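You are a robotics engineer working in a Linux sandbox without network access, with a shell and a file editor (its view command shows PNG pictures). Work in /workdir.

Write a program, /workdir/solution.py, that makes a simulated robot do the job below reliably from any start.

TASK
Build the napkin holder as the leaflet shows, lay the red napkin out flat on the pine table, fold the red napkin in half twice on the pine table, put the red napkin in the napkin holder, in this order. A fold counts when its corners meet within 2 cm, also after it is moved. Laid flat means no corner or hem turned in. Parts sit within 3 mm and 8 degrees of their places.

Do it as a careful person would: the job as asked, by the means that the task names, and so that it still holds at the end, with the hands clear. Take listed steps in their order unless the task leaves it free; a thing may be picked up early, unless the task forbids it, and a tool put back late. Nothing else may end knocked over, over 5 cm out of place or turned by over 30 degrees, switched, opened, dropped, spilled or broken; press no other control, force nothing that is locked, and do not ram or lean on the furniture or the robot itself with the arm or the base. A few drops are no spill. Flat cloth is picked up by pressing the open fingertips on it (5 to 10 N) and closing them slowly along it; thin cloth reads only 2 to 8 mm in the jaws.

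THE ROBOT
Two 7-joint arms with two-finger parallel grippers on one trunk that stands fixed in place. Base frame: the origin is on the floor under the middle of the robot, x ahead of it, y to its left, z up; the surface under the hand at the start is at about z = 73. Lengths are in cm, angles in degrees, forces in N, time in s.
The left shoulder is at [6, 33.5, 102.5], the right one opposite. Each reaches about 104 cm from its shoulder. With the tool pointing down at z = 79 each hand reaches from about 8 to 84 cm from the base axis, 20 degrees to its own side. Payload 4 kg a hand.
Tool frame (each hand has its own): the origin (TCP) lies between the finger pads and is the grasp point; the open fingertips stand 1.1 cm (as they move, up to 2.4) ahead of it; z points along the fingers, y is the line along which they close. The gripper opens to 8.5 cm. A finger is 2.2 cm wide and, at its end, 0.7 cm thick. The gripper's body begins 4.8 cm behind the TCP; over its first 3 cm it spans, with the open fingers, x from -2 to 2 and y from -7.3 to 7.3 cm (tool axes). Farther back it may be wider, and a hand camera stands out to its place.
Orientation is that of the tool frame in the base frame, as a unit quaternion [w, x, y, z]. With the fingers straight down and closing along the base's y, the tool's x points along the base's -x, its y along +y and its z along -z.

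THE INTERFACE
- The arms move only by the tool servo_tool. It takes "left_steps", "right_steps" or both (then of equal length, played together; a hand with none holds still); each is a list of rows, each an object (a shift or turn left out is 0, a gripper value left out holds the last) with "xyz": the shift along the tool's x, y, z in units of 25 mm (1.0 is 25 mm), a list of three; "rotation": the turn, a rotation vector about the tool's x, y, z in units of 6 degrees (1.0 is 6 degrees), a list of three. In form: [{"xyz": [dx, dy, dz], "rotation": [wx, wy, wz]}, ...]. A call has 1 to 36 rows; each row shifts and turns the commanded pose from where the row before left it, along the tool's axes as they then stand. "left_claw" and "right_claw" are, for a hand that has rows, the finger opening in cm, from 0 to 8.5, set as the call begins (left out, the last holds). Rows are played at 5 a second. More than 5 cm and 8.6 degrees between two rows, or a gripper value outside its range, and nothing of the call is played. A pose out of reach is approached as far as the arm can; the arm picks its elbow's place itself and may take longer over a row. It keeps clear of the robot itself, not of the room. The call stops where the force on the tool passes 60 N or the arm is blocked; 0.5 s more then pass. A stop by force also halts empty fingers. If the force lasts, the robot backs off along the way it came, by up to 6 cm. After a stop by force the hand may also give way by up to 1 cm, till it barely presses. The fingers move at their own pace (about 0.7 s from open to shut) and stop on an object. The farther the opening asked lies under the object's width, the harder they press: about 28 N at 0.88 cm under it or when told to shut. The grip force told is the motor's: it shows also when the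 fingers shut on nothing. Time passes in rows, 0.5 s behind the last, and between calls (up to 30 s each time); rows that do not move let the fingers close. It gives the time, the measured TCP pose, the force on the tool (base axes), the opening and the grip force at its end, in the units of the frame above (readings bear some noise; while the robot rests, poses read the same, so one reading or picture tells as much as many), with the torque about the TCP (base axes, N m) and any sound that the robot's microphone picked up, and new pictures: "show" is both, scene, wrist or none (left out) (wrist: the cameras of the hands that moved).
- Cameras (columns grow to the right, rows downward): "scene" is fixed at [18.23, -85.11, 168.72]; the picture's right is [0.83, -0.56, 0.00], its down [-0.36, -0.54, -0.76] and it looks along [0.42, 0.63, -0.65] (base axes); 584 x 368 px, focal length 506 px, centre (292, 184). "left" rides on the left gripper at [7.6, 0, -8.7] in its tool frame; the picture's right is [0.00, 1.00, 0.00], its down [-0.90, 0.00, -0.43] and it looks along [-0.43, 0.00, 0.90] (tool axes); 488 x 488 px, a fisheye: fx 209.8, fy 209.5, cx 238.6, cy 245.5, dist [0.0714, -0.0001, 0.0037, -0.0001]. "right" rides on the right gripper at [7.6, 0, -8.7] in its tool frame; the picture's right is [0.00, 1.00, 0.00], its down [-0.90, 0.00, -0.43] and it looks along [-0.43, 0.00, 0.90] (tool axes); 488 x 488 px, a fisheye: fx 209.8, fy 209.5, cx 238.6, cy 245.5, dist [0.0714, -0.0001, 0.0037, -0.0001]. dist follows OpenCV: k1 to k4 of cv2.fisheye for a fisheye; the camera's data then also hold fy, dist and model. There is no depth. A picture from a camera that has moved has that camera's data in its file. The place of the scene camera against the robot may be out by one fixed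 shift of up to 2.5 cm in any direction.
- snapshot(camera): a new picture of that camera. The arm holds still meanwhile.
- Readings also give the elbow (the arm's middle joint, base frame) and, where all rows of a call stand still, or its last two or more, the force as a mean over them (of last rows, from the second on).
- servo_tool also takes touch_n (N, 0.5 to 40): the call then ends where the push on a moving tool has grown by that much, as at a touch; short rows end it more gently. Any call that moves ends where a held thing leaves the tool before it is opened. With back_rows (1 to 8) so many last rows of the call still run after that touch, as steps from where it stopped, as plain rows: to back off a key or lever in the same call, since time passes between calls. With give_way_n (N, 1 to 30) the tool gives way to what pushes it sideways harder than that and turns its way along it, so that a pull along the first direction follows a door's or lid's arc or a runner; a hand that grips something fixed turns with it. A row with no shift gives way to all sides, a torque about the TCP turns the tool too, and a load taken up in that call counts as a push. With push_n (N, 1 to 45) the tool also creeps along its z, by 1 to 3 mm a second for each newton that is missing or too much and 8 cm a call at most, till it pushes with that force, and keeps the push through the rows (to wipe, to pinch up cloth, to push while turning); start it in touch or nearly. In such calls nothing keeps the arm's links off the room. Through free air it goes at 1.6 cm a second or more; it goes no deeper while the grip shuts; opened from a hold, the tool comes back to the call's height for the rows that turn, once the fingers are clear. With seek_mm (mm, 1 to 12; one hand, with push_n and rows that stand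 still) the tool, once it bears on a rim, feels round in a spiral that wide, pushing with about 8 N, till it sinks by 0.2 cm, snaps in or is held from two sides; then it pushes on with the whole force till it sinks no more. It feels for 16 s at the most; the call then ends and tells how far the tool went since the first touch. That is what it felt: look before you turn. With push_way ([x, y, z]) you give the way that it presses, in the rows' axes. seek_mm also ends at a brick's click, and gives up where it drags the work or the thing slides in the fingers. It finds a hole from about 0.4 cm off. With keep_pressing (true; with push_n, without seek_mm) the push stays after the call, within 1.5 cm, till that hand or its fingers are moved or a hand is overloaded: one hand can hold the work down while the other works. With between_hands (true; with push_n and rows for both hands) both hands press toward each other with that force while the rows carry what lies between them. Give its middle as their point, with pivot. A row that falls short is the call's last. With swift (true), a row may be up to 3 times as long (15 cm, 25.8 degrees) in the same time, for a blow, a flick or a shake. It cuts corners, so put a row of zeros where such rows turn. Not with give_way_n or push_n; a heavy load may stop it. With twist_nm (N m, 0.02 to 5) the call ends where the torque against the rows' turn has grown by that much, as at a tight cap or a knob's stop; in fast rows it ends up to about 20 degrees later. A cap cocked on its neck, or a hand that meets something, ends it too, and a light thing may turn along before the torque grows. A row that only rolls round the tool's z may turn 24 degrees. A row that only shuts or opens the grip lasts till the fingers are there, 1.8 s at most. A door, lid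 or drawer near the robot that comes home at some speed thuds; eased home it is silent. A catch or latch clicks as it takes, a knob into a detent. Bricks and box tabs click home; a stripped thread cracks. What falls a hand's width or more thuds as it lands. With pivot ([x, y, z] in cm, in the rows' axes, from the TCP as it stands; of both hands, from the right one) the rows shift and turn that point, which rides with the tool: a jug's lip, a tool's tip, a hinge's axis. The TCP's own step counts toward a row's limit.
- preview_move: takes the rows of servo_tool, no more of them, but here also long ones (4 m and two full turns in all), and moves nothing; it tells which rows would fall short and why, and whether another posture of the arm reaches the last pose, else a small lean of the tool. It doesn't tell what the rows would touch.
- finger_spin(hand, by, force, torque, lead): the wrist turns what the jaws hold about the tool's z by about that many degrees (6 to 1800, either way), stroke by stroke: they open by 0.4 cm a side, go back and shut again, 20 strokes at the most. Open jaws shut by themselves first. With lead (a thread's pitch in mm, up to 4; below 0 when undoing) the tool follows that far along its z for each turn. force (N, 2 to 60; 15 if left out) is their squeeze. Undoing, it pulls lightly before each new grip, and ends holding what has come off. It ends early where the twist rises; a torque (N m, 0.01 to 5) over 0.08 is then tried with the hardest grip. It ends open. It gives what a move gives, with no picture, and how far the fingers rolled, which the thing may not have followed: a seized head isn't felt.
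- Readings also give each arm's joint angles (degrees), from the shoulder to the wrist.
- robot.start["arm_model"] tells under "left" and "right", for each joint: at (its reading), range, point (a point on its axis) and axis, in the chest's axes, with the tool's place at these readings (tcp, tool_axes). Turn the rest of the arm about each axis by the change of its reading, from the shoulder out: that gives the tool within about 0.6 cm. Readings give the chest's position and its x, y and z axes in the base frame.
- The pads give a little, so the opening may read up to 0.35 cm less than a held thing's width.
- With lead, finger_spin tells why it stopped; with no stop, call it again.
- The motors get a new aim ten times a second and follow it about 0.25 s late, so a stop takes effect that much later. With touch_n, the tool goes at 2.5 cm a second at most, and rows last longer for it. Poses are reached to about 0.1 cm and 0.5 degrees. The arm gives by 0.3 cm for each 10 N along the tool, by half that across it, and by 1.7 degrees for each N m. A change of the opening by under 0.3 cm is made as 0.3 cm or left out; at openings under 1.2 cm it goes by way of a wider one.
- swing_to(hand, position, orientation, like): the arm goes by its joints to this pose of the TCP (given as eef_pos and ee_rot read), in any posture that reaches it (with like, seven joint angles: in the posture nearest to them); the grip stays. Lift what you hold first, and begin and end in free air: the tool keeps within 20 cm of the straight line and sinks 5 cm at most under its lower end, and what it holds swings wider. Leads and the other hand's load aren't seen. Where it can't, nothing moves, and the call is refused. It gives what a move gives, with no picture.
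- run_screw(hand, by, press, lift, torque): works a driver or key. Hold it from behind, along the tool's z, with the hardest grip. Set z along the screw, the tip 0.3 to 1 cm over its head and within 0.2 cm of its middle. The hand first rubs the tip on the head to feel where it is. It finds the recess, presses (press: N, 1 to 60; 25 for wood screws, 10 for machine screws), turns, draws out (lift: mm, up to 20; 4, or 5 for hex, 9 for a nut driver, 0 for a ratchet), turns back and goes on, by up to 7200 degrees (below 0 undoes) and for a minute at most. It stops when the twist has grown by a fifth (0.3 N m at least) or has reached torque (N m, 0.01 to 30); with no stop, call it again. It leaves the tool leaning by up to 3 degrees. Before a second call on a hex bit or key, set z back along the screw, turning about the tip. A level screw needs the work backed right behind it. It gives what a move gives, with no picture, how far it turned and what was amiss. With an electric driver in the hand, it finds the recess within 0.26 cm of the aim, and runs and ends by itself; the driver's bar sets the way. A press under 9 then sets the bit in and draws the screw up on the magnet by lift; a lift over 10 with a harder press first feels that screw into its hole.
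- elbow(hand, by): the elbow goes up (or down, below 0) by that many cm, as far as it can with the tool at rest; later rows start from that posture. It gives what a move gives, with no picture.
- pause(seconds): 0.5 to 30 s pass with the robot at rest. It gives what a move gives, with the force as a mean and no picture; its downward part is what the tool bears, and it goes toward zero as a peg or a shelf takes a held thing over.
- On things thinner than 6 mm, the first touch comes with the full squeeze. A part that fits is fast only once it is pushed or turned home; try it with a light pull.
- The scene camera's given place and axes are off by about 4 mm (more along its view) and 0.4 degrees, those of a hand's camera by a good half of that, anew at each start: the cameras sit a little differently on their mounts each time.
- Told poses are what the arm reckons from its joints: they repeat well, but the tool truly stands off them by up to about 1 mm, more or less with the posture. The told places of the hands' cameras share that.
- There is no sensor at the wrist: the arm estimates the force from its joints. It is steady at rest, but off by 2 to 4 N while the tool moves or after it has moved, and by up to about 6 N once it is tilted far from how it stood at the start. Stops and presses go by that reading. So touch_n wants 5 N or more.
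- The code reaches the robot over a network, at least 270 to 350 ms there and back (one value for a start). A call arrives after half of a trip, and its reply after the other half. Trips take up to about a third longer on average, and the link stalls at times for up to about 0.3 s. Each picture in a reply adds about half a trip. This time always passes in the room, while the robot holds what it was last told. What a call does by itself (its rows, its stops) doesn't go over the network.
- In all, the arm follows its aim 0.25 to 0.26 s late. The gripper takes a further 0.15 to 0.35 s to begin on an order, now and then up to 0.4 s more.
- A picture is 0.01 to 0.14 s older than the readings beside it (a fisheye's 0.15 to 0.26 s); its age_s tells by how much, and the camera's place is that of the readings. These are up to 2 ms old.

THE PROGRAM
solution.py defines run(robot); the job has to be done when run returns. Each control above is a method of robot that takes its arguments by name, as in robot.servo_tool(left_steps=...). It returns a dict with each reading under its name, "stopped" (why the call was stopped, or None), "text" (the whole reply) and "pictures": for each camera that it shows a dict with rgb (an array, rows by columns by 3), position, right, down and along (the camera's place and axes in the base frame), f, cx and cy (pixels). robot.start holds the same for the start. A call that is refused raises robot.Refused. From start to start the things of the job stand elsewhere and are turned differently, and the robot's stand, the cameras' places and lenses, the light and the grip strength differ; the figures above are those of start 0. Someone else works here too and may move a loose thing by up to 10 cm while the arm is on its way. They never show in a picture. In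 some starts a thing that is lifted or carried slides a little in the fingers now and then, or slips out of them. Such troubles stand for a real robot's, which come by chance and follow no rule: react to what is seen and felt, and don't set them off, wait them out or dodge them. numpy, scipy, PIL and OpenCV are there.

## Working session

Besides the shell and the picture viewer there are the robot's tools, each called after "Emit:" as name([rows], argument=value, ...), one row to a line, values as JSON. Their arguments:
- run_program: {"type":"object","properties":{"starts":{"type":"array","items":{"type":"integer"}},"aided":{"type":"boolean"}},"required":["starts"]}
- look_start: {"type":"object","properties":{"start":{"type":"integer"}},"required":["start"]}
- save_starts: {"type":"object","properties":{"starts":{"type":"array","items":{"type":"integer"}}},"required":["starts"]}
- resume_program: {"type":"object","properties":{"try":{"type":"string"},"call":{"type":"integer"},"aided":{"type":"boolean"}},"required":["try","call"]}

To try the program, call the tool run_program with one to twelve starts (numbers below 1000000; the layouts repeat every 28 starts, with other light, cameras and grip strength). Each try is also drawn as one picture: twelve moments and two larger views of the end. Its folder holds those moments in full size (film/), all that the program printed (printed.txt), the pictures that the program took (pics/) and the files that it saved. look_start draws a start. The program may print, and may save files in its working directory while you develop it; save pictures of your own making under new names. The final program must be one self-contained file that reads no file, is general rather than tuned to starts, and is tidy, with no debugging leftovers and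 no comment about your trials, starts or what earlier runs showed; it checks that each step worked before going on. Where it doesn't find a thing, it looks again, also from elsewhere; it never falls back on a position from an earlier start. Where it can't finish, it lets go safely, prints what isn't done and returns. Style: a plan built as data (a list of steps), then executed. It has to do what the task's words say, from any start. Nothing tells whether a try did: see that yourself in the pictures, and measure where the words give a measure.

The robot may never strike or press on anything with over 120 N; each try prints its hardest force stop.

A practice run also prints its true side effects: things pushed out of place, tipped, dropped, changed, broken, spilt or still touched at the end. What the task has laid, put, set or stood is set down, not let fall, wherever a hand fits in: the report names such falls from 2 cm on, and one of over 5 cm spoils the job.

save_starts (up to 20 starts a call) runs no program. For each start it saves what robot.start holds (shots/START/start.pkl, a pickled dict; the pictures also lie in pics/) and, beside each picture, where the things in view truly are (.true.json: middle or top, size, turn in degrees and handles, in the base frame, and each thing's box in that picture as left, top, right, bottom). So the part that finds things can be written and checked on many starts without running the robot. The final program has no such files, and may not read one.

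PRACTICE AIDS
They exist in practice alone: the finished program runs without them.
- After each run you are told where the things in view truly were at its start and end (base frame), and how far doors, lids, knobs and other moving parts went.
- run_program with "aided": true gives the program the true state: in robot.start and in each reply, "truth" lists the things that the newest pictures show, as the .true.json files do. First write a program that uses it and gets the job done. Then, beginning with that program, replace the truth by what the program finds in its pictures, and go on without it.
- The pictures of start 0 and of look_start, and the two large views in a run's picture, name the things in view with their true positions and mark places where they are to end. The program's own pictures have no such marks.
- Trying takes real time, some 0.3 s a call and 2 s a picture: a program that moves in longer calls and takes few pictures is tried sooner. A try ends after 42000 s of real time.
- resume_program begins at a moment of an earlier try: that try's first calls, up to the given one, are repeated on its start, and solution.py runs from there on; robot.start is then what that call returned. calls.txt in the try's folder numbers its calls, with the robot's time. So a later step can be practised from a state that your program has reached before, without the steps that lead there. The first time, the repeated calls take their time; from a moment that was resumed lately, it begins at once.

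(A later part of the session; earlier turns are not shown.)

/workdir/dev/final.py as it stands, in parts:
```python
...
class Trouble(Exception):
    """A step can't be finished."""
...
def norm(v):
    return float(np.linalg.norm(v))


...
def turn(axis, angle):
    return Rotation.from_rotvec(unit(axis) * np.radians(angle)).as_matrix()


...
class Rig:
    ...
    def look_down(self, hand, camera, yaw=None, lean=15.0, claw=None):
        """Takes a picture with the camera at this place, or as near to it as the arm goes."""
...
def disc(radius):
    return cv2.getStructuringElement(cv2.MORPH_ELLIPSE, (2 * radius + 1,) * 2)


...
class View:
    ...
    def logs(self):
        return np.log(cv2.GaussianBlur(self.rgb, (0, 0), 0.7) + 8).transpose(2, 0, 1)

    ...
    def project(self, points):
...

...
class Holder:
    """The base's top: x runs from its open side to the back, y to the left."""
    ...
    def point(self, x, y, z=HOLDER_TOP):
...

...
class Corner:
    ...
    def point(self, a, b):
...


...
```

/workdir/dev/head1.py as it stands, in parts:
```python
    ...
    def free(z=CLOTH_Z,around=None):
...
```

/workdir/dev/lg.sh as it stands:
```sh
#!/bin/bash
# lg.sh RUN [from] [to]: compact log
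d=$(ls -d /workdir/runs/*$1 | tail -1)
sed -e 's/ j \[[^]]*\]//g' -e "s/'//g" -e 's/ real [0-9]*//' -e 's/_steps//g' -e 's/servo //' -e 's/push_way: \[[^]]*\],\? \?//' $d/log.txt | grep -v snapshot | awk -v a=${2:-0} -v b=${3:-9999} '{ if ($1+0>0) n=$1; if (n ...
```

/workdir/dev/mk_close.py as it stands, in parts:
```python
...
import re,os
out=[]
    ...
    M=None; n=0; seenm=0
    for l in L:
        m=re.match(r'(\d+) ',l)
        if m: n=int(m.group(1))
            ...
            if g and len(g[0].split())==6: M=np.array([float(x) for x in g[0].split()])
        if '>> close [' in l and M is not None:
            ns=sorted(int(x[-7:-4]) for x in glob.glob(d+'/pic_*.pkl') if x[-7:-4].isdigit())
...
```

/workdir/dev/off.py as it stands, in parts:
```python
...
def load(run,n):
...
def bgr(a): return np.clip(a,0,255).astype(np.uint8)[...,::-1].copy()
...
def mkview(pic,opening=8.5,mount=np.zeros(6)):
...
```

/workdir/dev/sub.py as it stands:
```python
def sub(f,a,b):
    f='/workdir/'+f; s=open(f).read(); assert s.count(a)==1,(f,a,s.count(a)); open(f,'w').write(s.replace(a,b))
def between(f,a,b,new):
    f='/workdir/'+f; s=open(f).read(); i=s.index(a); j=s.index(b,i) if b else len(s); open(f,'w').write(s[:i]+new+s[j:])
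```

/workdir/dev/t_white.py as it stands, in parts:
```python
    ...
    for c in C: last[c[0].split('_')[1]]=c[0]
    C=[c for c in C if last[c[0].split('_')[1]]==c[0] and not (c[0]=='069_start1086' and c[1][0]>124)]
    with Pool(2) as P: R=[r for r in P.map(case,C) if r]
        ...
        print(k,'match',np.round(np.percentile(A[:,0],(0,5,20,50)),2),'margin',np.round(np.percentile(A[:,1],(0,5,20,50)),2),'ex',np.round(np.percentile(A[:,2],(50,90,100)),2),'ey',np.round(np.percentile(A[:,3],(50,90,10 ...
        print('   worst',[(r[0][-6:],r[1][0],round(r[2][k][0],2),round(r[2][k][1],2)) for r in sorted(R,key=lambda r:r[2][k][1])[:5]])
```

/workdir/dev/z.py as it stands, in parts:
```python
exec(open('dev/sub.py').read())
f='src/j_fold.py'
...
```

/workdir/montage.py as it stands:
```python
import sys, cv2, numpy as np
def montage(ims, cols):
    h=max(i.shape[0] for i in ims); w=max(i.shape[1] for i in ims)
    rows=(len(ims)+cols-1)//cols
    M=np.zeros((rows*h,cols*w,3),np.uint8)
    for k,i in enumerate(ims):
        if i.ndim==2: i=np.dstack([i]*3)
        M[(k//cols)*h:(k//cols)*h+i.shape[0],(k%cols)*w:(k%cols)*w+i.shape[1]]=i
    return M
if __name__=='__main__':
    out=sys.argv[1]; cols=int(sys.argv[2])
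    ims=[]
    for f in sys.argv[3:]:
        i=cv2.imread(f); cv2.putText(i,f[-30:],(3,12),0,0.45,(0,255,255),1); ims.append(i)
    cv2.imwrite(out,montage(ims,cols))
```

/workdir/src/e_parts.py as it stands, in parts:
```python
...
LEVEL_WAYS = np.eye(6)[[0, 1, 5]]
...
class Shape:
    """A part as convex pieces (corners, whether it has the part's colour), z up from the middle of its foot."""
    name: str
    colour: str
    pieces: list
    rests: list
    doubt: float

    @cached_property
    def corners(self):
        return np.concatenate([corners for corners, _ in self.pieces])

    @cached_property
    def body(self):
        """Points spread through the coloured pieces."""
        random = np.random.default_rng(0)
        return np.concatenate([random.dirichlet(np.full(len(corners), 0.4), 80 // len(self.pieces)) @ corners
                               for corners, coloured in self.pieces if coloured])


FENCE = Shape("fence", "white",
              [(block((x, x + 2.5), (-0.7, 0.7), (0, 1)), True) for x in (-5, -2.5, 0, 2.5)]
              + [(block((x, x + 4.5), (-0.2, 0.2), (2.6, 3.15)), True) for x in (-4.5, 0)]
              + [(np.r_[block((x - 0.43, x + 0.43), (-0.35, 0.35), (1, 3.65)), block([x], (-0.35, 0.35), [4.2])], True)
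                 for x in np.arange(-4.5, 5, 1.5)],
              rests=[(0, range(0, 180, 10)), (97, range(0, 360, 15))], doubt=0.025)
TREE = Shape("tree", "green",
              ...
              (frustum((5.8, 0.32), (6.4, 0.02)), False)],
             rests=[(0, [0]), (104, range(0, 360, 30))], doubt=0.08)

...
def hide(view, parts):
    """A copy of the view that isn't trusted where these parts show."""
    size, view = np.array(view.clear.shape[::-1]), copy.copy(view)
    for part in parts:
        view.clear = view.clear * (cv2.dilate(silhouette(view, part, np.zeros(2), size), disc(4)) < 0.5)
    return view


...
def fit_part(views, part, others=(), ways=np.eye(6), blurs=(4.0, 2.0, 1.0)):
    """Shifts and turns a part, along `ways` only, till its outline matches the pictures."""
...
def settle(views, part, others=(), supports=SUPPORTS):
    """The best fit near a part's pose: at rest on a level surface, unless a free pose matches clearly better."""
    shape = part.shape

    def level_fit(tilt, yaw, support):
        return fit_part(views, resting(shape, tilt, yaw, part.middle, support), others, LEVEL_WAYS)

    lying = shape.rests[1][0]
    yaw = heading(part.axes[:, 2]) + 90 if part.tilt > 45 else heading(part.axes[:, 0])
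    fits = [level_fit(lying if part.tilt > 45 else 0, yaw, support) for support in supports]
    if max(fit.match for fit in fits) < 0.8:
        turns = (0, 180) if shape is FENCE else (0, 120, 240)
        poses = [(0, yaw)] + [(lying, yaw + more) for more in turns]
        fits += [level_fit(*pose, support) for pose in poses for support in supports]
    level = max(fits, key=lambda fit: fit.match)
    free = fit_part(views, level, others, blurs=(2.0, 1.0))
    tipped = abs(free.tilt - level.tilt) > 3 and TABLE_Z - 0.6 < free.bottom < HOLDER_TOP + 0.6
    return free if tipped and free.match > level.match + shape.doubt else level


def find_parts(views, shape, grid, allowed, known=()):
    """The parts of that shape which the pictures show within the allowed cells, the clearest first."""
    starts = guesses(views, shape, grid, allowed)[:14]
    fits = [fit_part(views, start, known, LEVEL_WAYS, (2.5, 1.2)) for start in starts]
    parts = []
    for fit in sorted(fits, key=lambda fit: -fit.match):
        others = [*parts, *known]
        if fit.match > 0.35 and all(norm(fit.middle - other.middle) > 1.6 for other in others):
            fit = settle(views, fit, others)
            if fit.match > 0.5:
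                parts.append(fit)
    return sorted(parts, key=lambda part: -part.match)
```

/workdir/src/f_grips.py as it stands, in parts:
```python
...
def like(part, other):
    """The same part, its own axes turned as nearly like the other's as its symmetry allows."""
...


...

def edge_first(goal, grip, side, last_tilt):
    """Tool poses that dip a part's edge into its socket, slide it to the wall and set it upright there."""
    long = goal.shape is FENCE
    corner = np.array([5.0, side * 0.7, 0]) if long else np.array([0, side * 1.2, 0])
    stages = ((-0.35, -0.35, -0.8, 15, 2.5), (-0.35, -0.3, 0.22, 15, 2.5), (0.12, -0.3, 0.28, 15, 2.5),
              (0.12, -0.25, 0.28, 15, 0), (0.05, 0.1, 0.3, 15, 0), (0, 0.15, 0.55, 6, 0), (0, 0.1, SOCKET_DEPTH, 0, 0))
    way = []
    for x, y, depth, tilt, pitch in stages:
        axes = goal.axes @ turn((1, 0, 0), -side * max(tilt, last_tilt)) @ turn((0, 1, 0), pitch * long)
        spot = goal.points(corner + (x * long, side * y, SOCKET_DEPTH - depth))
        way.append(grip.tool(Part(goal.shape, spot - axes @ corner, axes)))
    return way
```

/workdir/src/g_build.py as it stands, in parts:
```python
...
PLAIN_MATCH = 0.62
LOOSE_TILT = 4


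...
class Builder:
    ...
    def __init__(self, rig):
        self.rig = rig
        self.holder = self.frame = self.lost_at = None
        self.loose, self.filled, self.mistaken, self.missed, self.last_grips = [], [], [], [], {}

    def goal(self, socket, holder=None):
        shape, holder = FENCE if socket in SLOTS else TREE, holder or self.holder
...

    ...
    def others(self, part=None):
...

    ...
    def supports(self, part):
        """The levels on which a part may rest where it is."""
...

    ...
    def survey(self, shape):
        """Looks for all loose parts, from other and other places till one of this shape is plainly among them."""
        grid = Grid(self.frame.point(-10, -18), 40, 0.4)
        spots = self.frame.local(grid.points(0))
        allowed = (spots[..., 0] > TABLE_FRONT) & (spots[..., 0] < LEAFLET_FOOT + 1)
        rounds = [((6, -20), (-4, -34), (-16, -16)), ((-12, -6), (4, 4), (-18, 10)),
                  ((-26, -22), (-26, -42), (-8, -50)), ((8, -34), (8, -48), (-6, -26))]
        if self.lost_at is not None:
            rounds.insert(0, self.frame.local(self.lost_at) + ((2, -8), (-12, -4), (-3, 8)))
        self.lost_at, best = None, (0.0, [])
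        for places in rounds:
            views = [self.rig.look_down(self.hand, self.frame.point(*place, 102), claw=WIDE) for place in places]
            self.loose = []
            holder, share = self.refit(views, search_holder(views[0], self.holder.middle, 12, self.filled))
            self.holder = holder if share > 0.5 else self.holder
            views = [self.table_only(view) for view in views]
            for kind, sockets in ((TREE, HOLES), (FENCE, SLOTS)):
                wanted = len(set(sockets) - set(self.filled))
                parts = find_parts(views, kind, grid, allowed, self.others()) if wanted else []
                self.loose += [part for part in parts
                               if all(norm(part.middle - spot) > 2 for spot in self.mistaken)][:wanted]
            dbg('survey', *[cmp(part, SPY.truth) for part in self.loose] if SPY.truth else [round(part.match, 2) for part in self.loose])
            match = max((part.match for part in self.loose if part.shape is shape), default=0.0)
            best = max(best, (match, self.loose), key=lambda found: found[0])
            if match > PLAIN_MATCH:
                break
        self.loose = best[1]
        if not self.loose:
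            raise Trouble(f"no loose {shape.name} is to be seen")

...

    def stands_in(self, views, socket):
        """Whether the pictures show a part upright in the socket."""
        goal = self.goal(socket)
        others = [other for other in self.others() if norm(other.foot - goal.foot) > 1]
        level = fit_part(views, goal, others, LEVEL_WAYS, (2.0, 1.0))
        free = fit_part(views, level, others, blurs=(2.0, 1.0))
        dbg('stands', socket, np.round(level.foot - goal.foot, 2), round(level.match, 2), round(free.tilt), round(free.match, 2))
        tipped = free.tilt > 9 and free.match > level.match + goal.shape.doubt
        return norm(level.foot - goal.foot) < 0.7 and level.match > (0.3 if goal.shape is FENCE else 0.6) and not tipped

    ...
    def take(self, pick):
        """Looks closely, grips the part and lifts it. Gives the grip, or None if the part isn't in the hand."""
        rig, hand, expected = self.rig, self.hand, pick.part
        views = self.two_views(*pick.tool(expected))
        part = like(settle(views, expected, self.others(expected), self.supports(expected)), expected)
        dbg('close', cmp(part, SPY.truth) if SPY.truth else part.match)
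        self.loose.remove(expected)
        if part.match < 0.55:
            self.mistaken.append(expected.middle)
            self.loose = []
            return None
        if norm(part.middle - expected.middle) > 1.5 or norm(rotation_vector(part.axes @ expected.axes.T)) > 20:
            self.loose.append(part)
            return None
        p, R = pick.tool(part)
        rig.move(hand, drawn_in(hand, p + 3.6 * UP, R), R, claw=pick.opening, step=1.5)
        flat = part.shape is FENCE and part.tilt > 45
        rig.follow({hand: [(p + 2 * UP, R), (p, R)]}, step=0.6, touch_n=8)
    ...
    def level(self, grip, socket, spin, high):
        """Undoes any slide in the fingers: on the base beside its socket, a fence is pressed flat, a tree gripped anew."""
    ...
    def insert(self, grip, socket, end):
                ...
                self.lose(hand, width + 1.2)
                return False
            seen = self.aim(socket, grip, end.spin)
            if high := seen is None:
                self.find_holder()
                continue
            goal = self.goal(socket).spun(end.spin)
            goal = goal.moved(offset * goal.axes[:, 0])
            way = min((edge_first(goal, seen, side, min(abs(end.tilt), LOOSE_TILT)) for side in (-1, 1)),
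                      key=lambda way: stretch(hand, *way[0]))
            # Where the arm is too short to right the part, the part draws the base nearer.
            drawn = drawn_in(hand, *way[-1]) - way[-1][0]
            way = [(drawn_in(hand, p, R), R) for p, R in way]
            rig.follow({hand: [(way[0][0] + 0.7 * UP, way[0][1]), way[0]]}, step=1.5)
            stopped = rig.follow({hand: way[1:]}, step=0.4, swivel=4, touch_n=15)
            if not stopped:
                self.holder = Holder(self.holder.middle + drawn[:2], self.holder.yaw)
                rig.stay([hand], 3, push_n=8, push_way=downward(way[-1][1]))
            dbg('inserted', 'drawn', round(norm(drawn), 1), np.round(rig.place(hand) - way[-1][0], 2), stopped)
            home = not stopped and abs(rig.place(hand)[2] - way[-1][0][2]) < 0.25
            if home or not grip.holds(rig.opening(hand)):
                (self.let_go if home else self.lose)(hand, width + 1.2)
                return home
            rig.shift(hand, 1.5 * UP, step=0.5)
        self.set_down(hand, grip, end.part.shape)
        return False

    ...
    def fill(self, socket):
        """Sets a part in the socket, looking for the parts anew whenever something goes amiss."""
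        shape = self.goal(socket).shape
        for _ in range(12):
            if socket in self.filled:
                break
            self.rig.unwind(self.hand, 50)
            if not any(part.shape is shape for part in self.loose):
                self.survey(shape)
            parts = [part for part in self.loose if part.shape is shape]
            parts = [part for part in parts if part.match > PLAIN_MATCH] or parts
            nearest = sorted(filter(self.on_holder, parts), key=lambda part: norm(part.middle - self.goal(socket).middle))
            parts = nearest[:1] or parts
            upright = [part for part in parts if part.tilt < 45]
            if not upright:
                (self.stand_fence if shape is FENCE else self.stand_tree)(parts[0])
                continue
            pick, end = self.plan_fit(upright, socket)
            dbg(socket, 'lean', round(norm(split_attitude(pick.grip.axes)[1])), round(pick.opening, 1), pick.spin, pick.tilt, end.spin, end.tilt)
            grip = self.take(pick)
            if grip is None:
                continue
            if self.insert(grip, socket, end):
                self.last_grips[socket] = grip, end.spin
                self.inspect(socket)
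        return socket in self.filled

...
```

View /workdir/v/a.png

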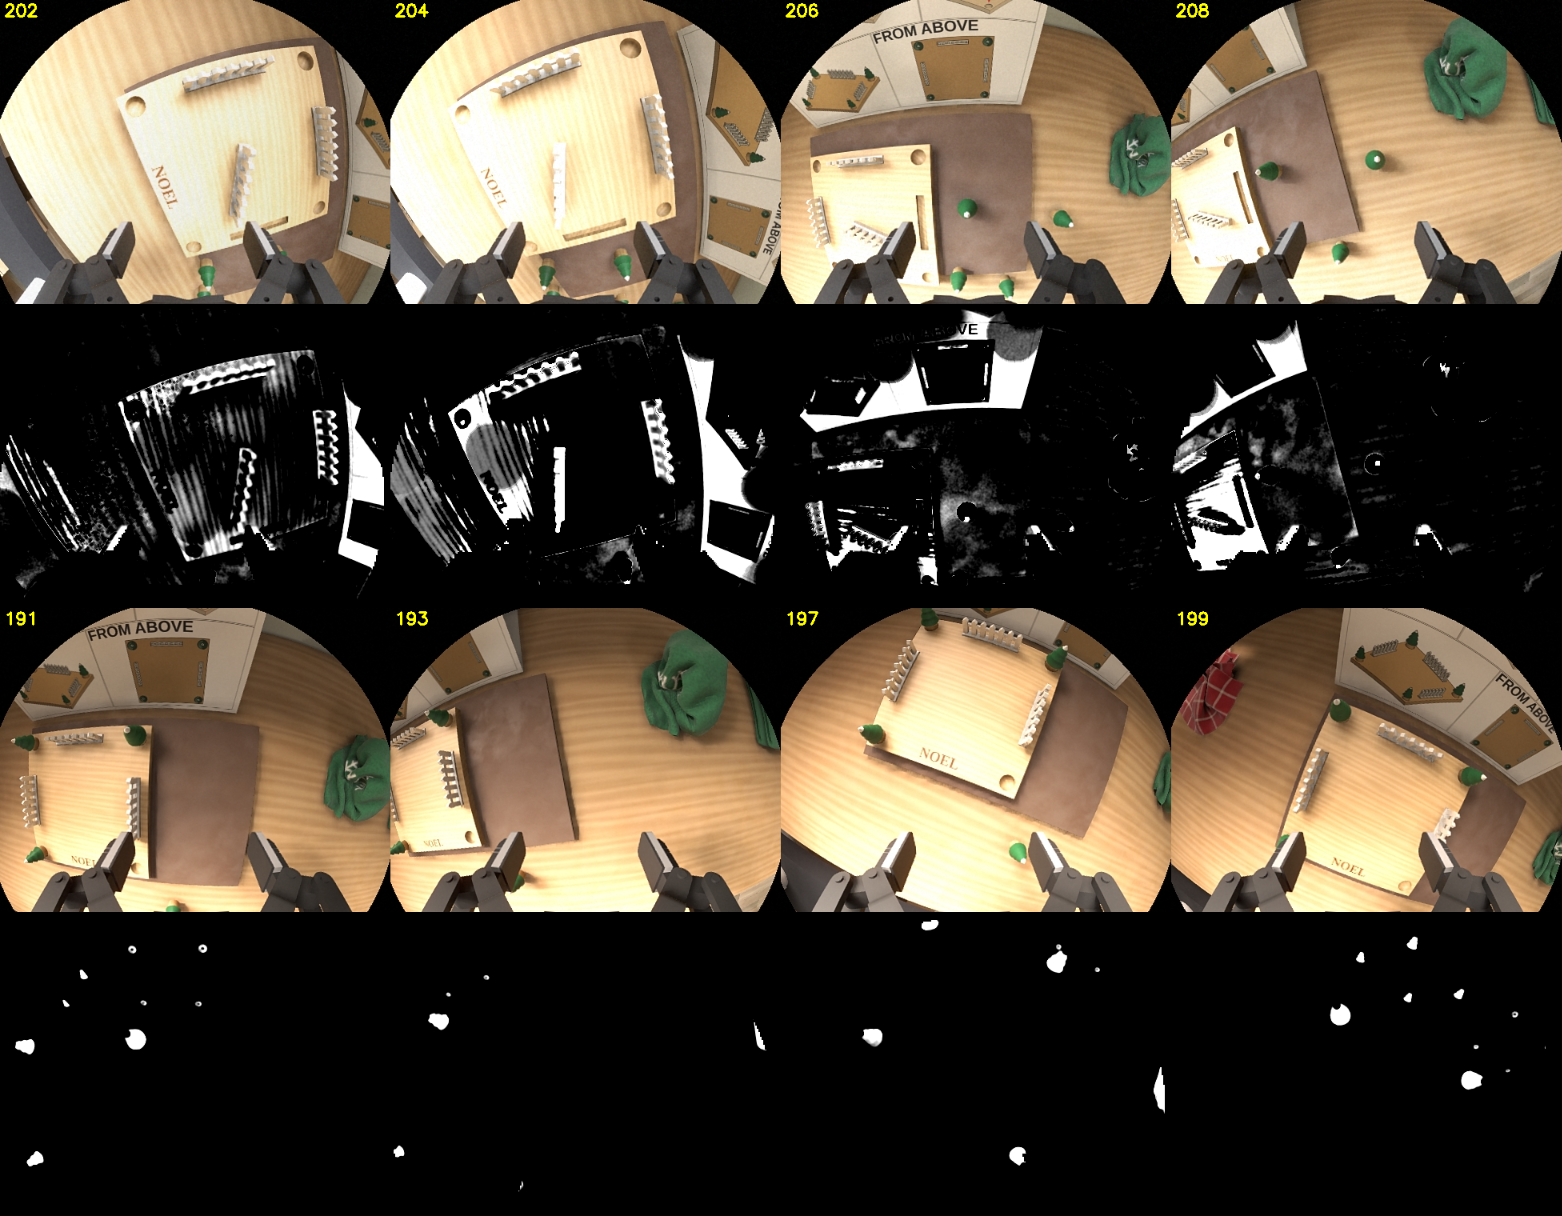

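```bash
cd /workdir && sed -n 1,30p src/d_holder.py | grep -v '^$' | head -16; cat > /tmp/t.py <<'EOF'
exec(open('/workdir/dev/off.py').read())
ims=[]
for n in (202,204,208):
    v=mkview(load('072_start1112',n)[0]['right']); c=v.project([65.9,-12.5,77.9]).astype(int); seen=v.clear>0.5
    print(n,'tops',[round(float(np.exp(np.percentile(x[seen],99.5))-8)) for x in v.logs])
    print(*[(np.exp(v.logs[:,c[1],x])-8).round().astype(int).tolist() for x in list(range(c[0]-44,c[0]-15,7))+list(range(c[0]-15,c[0]+19,3))])
for n in (203,205,207):
    v=mkview(load('072_start1115',n)[0]['right']); im=bgr(v.rgb); c=v.project([44.3,-27.8,76.2]).astype(int); cv2.circle(im,tuple(c.tolist()),25,(255,0,255),1); ims+=[im[:380],bgr(np.dstack([v.clear*90,v.green*255,v.any_green*255]))[:380]]
cv2.imwrite('v/a.png',cv2.resize(montage(ims[::2]+ims[1::2],3),None,fx=0.8,fy=0.8))
EOF
python /tmp/t.py
```

```text
# ---------------------------------------------------------------- finding the holder's base
HOLDER_TOP = 75.8
HOLDER_HALF = 13.2
SOCKET_OFFSET = 11.2
SOCKET_DEPTH = 0.8
SLOT_HALF = (5.05, 0.73)
HOLE_RADIUS = 1.27
SLOTS = {"back": (1, 0), "left": (0, 1), "right": (0, -1)}
HOLES = {"back left": (1, 1), "back right": (1, -1), "front left": (-1, 1), "front right": (-1, -1)}
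@dataclass
class Holder:
    """The base's top: x runs from its open side to the back, y to the left."""
    middle: np.ndarray
    yaw: float
    def point(self, x, y, z=HOLDER_TOP):
        return at(self.middle, z) + x * toward(self.yaw) + y * toward(self.yaw + 90)
202 tops [255, 255, 237]
[238, 236, 196] [239, 236, 200] [240, 230, 186] [233, 203, 151] [205, 171, 127] [191, 159, 118] [172, 153, 130] [155, 144, 131] [202, 176, 140] [207, 182, 150] [212, 196, 178] [235, 230, 222] [227, 205, 166] [239, 224, 179] [233, 217, 169] [234, 226, 186] [233, 228, 186]
204 tops [255, 255, 255]
[255, 255, 251] [253, 253, 234] [255, 255, 218] [254, 252, 204] [254, 235, 177] [254, 233, 175] [252, 221, 167] [249, 217, 167] [252, 245, 227] [254, 254, 253] [253, 252, 251] [253, 253, 253] [249, 245, 235] [250, 222, 169] [255, 225, 167] [253, 221, 162] [254, 231, 175]
208 tops [255, 255, 255]
[218, 190, 153] [210, 183, 143] [229, 195, 151] [207, 195, 174] [244, 238, 214] [249, 245, 222] [241, 237, 212] [238, 229, 203] [162, 151, 130] [202, 193, 169] [235, 229, 204] [171, 158, 136] [215, 205, 191] [236, 225, 210] [227, 221, 213] [255, 254, 248] [251, 248, 240]
```

View /workdir/v/a.png

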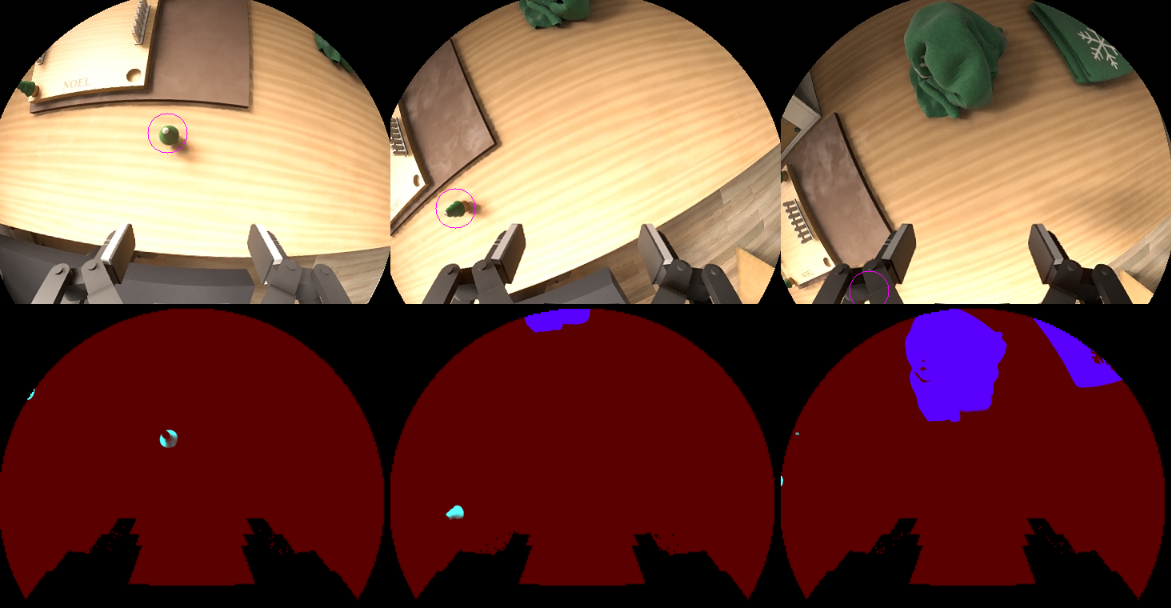

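```bash
cd /workdir && python - <<'EOF'
exec(open('dev/sub.py').read())
sub('dev/mk_close.py',"if '>> close [' in l and M is not None:","if ('>> close [' in l or re.search('stands (back|left|right) \\[',l) and '>> inspect' in prev) and M is not None:")
sub('dev/mk_close.py',"    for l in L:\n","    for prev,l in zip(L,L[1:]):\n")
sub('dev/t_white.py',"    C=[c for c in C if last","    C=[c for c in C if c[0]>'05' and not (c[0]=='072_start1112' and c[1][0]>204) and last")
sub('dev/t_white.py',"key=lambda r:r[2][k][1])[:5]])","key=lambda r:r[2][k][0])[:7]])")
EOF
python dev/mk_close.py; cat > dev/white_variants.py <<'EOF'
def variant(tr):
    def f(v,b):
        v.__dict__.pop('white',None); v.__dict__.pop('true_red',None)
        if tr: v.__dict__['true_red']=tr(v)
        return v.white
    return f
def local(size=41,floor=5.4,tol=0.045,hue=None):
    def tr(self):
        red, green, blue = self.logs
        seen, yellow = self.clear > 0.5, np.clip((green - blue - 0.04) / 0.05, 0, 1)
        def top(c):
            t=ndimage.maximum_filter(cv2.medianBlur(np.float32(cv2.GaussianBlur(c,(0,0),1.5)),5),size)
            return np.clip((c - np.maximum(t, max(floor,np.percentile(c[seen], 99.5)-0.1)) + tol) / 0.025, 0, 1)
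        full_red, full_green = (cv2.dilate(np.float32(top(c)), disc(1)) * yellow for c in (red,green))
        wood = seen & (full_red == 0) & (red > 4.6) & (red - blue > 0.2)
        green = green + full_green * np.maximum(blue + np.median(np.r_[(green - blue)[wood], 0.28]) - green, 0)
        return red + full_red * np.maximum(green + np.median(np.r_[(red - green)[wood], 0.2]) - red, 0)
    return tr
def lowtop(d):
    def tr(self):
        red, green, blue = self.logs
        seen, yellow = self.clear > 0.5, np.clip((green - blue - 0.04) / 0.05, 0, 1)
        r2=((np.indices(red.shape)-244)**2).sum(0)/210**2
        tops = (np.clip((c + d*r2 - max(np.percentile(c[seen], 99.5), 5.4) + 0.055) / 0.03, 0, 1) for c in (red, green))
        full_red, full_green = (cv2.dilate(np.float32(top), disc(1)) * yellow for top in tops)
        wood = seen & (full_red == 0) & (red > 4.6) & (red - blue > 0.2)
        green = green + full_green * np.maximum(blue + np.median(np.r_[(green - blue)[wood], 0.28]) - green, 0)
        return red + full_red * np.maximum(green + np.median(np.r_[(red - green)[wood], 0.2]) - red, 0)
    return tr
V={'cur':variant(None),'local':variant(local()),'vig':variant(lowtop(0.12))}
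EOF
time python dev/t_white.py
```

```text
1208 79
594 369
cur match [0.41 0.62 0.7  0.79] margin [0.14 0.22 0.28 0.33] ex [0.07 0.16 3.17] ey [0.09 0.21 0.4 ]
   worst [('rt1078', 89, 0.41, 0.14), ('rt1112', 202, 0.5, 0.26), ('rt1086', 287, 0.51, 0.15), ('rt1112', 176, 0.52, 0.21), ('rt1082', 42, 0.54, 0.19), ('rt1086', 70, 0.54, 0.19), ('rt1120', 202, 0.55, 0.15)]
local match [0.41 0.6  0.68 0.77] margin [0.11 0.22 0.26 0.32] ex [0.07 0.18 3.15] ey [0.09 0.2  0.33]
   worst [('rt1078', 89, 0.41, 0.14), ('rt1086', 287, 0.46, 0.11), ('rt1115', 47, 0.5, 0.17), ('rt1086', 70, 0.51, 0.17), ('rt1082', 42, 0.51, 0.18), ('rt1115', 65, 0.53, 0.18), ('rt1112', 176, 0.55, 0.2)]
vig match [0.41 0.6  0.7  0.79] margin [0.14 0.22 0.27 0.33] ex [0.07 0.18 3.14] ey [0.09 0.21 0.41]
   worst [('rt1078', 89, 0.41, 0.14), ('rt1086', 287, 0.5, 0.14), ('rt1112', 176, 0.51, 0.2), ('rt1082', 42, 0.53, 0.19), ('rt1086', 70, 0.53, 0.19), ('rt1112', 202, 0.55, 0.25), ('rt1120', 63, 0.56, 0.14)]/workdir/dev/mk_close.py:13: SyntaxWarning: invalid escape sequence '\['
  if ('>> close [' in l or re.search('stands (back|left|right) \[',l) and '>> inspect' in prev) and M is not None:

real	3m46.643s
user	7m4.042s
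sys	0m11.864s
```

```bash
cd /workdir && python - <<'EOF'
exec(open('dev/sub.py').read())
f='src/e_parts.py'
sub(f,"tipped = abs(free.tilt - level.tilt) > 3 and","tipped = 3 < abs(free.tilt - level.tilt) < 50 and")
sub(f,"""        if fit.match > 0.35 and all(""","""        if fit.match > 0.3 and all(""")
sub(f,"""            if fit.match > 0.5:
""","""            if fit.match > shape.least:
""")
sub(f,"""    doubt: float
""","""    doubt: float
    least: float
""")
sub(f,"doubt=0.025)","doubt=0.025, least=0.48)")
sub(f,"doubt=0.08)","doubt=0.08, least=0.35)")
sub(f,'''    """A part as convex pieces (corners, whether it has the part's colour), z up from the middle of its foot."""''',
'''    """A part as convex pieces (corners, whether it has the part's colour), z up from the middle of its foot.

    It comes to rest at the tilts and yaws in `rests`. Its outline has to match the pictures by `least` to count as
    seen, and matches that differ by less than `doubt` count as equal.
    """''')
f='src/g_build.py'
sub(f,'''        self.lost_at, best = None, (0.0, [])
        for places in rounds:
            views = [self.rig.look_down(self.hand, self.frame.point(*place, 102), claw=WIDE) for place in places]
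''','''        self.lost_at, best, aside = None, (-np.inf, []), next(self.asides)
        for places in rounds:
            views = [self.rig.look_down(self.hand, self.frame.point(*place, 102) + aside, claw=WIDE) for place in places]
''')
sub(f,'''                self.loose += [part for part in parts
                               if all(norm(part.middle - spot) > 2 for spot in self.mistaken)][:wanted]
''','''                for part in parts:
                    part.match -= 0.1 * sum(norm(part.middle - spot) < 2 for spot in self.mistaken)
                self.loose += sorted(parts, key=lambda part: -part.match)[:wanted]
''')
sub(f,'''        if not self.loose:
            raise Trouble(f"no loose''','''        if not any(part.shape is shape for part in self.loose):
            raise Trouble(f"no loose''')
sub(f,'''        self.loose, self.filled, self.mistaken, self.missed, self.last_grips = [], [], [], [], {}
''','''        self.loose, self.filled, self.mistaken, self.missed, self.last_grips = [], [], [], [], {}
        self.asides = itertools.cycle(((0, 0, 0), (-3, 2, -2), (-1, -3, 1)))
''')
sub(f,'''        part = like(settle(views, expected, self.others(expected), self.supports(expected)), expected)
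        dbg('close', cmp(part, SPY.truth) if SPY.truth else part.match)
        self.loose.remove(expected)
        if part.match < 0.55:
''','''        self.loose.remove(expected)
        part = self.recognise(views, expected)
        if part is None:
''')
sub(f,'''    def stands_in(self, views, socket):''','''    def recognise(self, views, expected):
        """The part as these pictures show it, or None. A poor match counts where it bears out a plain earlier one."""
        part = settle(views, expected, self.others(), self.supports(expected))
        dbg('close', cmp(part, SPY.truth) if SPY.truth else part.match)
        if part.match < PLAIN_MATCH and expected.match > 0.72:
            same = fit_part(views, expected, self.others(), LEVEL_WAYS, (2.0, 1.0))
            if same.match > max(0.35, part.match - 0.06) and norm(same.foot - expected.foot) < 0.7:
                dbg('same', cmp(same, SPY.truth) if SPY.truth else same.match)
                return same
        return like(part, expected) if part.match > part.shape.least + 0.07 else None

    def stands_in(self, views, socket):''')
sub(f,"edge_first(goal, seen, side, min(abs(end.tilt), LOOSE_TILT))","edge_first(goal, seen, side, abs(end.tilt))")
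sub(f,'''LOOSE_TILT = 4
''','')
sub(f,'''                self.holder = Holder(self.holder.middle + drawn[:2], self.holder.yaw)
''','')
sub(f,'''            if home or not grip.holds''','''            self.holder = Holder(self.holder.middle + drawn[:2] * home, self.holder.yaw)
            if home or not grip.holds''')
f='src/f_grips.py'
between(f,'def edge_first','        spot = goal','''def edge_first(goal, grip, side, wanted_tilt):
    """Tool poses that dip a part's edge into its socket, slide it to the wall and set it upright there.

    For an arm at its full reach the part keeps as much of `wanted_tilt` as the socket allows at each depth.
    """
    long = goal.shape is FENCE
    corner = np.array([5.0, side * 0.7, 0]) if long else np.array([0, side * 1.2, 0])
    stages = ((-0.35, -0.35, -0.8, 15, 2.5), (-0.35, -0.3, 0.22, 15, 2.5), (0.12, -0.3, 0.28, 15, 2.5),
              (0.12, -0.25, 0.28, 15, 0), (0.05, 0.1, 0.3 + wanted_tilt / 50, 15, 0),
              (0, 0.15, 0.55 + wanted_tilt / 50, max(6, wanted_tilt - 2), 0), (0, 0.1, SOCKET_DEPTH, min(wanted_tilt, 4), 0))
    way = []
    for x, y, depth, tilt, pitch in stages:
        axes = goal.axes @ turn((1, 0, 0), -side * tilt) @ turn((0, 1, 0), pitch * long)
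''')
EOF
tail -18 src/f_grips.py; W=230 bash dev/lg.sh 072_start1112 72 75;  W=230 bash dev/lg.sh 072_start1112 170 173
```

```text
def edge_first(goal, grip, side, wanted_tilt):
    """Tool poses that dip a part's edge into its socket, slide it to the wall and set it upright there.

    For an arm at its full reach the part keeps as much of `wanted_tilt` as the socket allows at each depth.
    """
    long = goal.shape is FENCE
    corner = np.array([5.0, side * 0.7, 0]) if long else np.array([0, side * 1.2, 0])
    stages = ((-0.35, -0.35, -0.8, 15, 2.5), (-0.35, -0.3, 0.22, 15, 2.5), (0.12, -0.3, 0.28, 15, 2.5),
              (0.12, -0.25, 0.28, 15, 0), (0.05, 0.1, 0.3 + wanted_tilt / 50, 15, 0),
              (0, 0.15, 0.55 + wanted_tilt / 50, max(6, wanted_tilt - 2), 0), (0, 0.1, SOCKET_DEPTH, min(wanted_tilt, 4), 0))
    way = []
    for x, y, depth, tilt, pitch in stages:
        axes = goal.axes @ turn((1, 0, 0), -side * tilt) @ turn((0, 1, 0), pitch * long)
        spot = goal.points(corner + (x * long, side * y, SOCKET_DEPTH - depth))
        way.append(grip.tool(Part(goal.shape, spot - axes @ corner, axes)))
    return way
72 {right: 5} t 174.8  | r [81.01, -9.38, 80.75] w 0.61 g 34.0 F [-0.9, 0.3, -0.5] T [-0.17, 0.03, -0.17]
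73 {right: 13, touch_n: 15} t 178.5  | r [79.0, -9.25, 79.81] w 0.61 g 34.3 F [2.4, -0.8, 4.4] T [0.07, 0.03, -0.21]
74 {push_n: 8, right: 3} t 180.1  | r [78.99, -9.25, 79.81] w 0.61 g 33.3 F [0.3, -1.1, 7.4] T [-0.19, 0.09, -0.26]
   >> inserted drawn 2.6 [0.25 0.15 0.81] None
75 {right: 4} t 181.8  | r [78.72, -9.27, 80.29] w 0.61 g 33.0 F [-0.5, -1.3, -2.3] T [0.17, 0.07, -0.11]
170 {right: 5} t 365.8  | r [79.92, -9.37, 80.9] w 0.61 g 33.1 F [-0.3, -1.6, -0.4] T [0.14, 0.12, 0.08]
171 {right: 13, touch_n: 15} t 369.3  | r [78.47, -9.4, 79.14] w 0.61 g 33.4 F [1.8, -0.4, -0.4] T [-0.02, 0.06, -0.07]
172 {push_n: 8, right: 3} t 370.8  | r [78.47, -9.37, 79.1] w 0.61 g 33.3 F [-0.4, -1.0, 7.2] T [-0.15, 0.18, -0.05]
   >> inserted drawn 2.0 [ 0.09  0.05 -0.01] None
173 {right: 4, right_claw: 1.81} t 373.4  | r [78.46, -9.36, 79.1] w 1.79 g 0.0 F [-0.4, -0.4, -0.7] T [-0.11, 0.13, -0.02]
```

```bash
cd /workdir && cat dev/sol_full.py && cat dev/sol_build.py && wc -l src/*.py
```

```text
exec(open('/workdir/dev/off.py').read())
import os,traceback
START=int(os.getcwd().split('start')[-1].split('_')[0])
real_run=run
CAP=1150; REDO=False
class Cap(Exception): pass
_call=Rig.call
def call(self,c,**a):
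    if self.reading['clock']>CAP: raise Cap('time')
    return _call(self,c,**a)
Rig.call=call
_lay=Folder.lay_flat
def lay(self):
    if not REDO and self.open_side.any(): raise Cap('redo')
    return _lay(self)
Folder.lay_flat=lay
def run(robot):
    global SPY,FRAME
    SPY=spy=Spy(robot)
    if spy.truth:
        spy.snapshot(camera='scene'); h=named(spy.truth,'napkin holder')[0]; FRAME=Holder(np.array(h['centre'][:2]),h['yaw']+90)
    try: real_run(spy)
    except Cap as e: print('CAP',e,spy.n)
    except Exception: print(traceback.format_exc()[-500:])
    if spy.truth: dbg_end(spy)
exec(open('/workdir/dev/off.py').read())
def run(robot):
    global SPY
    SPY=spy=Spy(robot); rig=Rig(spy); b=Builder(rig)
    rig.follow({'left':[PARK['left']],'right':[([55,-18,97],attitude(15,15,15))]})
    b.find_holder()
    try:
        for s in [*SLOTS,*HOLES]: b.fill(s)
    except Trouble as e: print(e)
    rig.look_down('right',b.holder.point(-8,0,105))
    if spy.truth:
        h=named(spy.truth,'napkin holder')[0]; H=Holder(np.array(h['centre'][:2]),h['yaw']+90)
        print('SEATED',sum(abs(t['foot_top_z'][0]-75)<0.15 and t['tilt']<3 for t in named(spy.truth,'fence')+named(spy.truth,'tree')))
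   152 src/a_base.py
   166 src/b_rig.py
   142 src/c_view.py
   107 src/d_holder.py
   219 src/e_parts.py
    94 src/f_grips.py
   485 src/g_build.py
   241 src/h_napkin.py
   345 src/i_cloth.py
   199 src/j_fold.py
    52 src/k_plan.py
  2202 total
```

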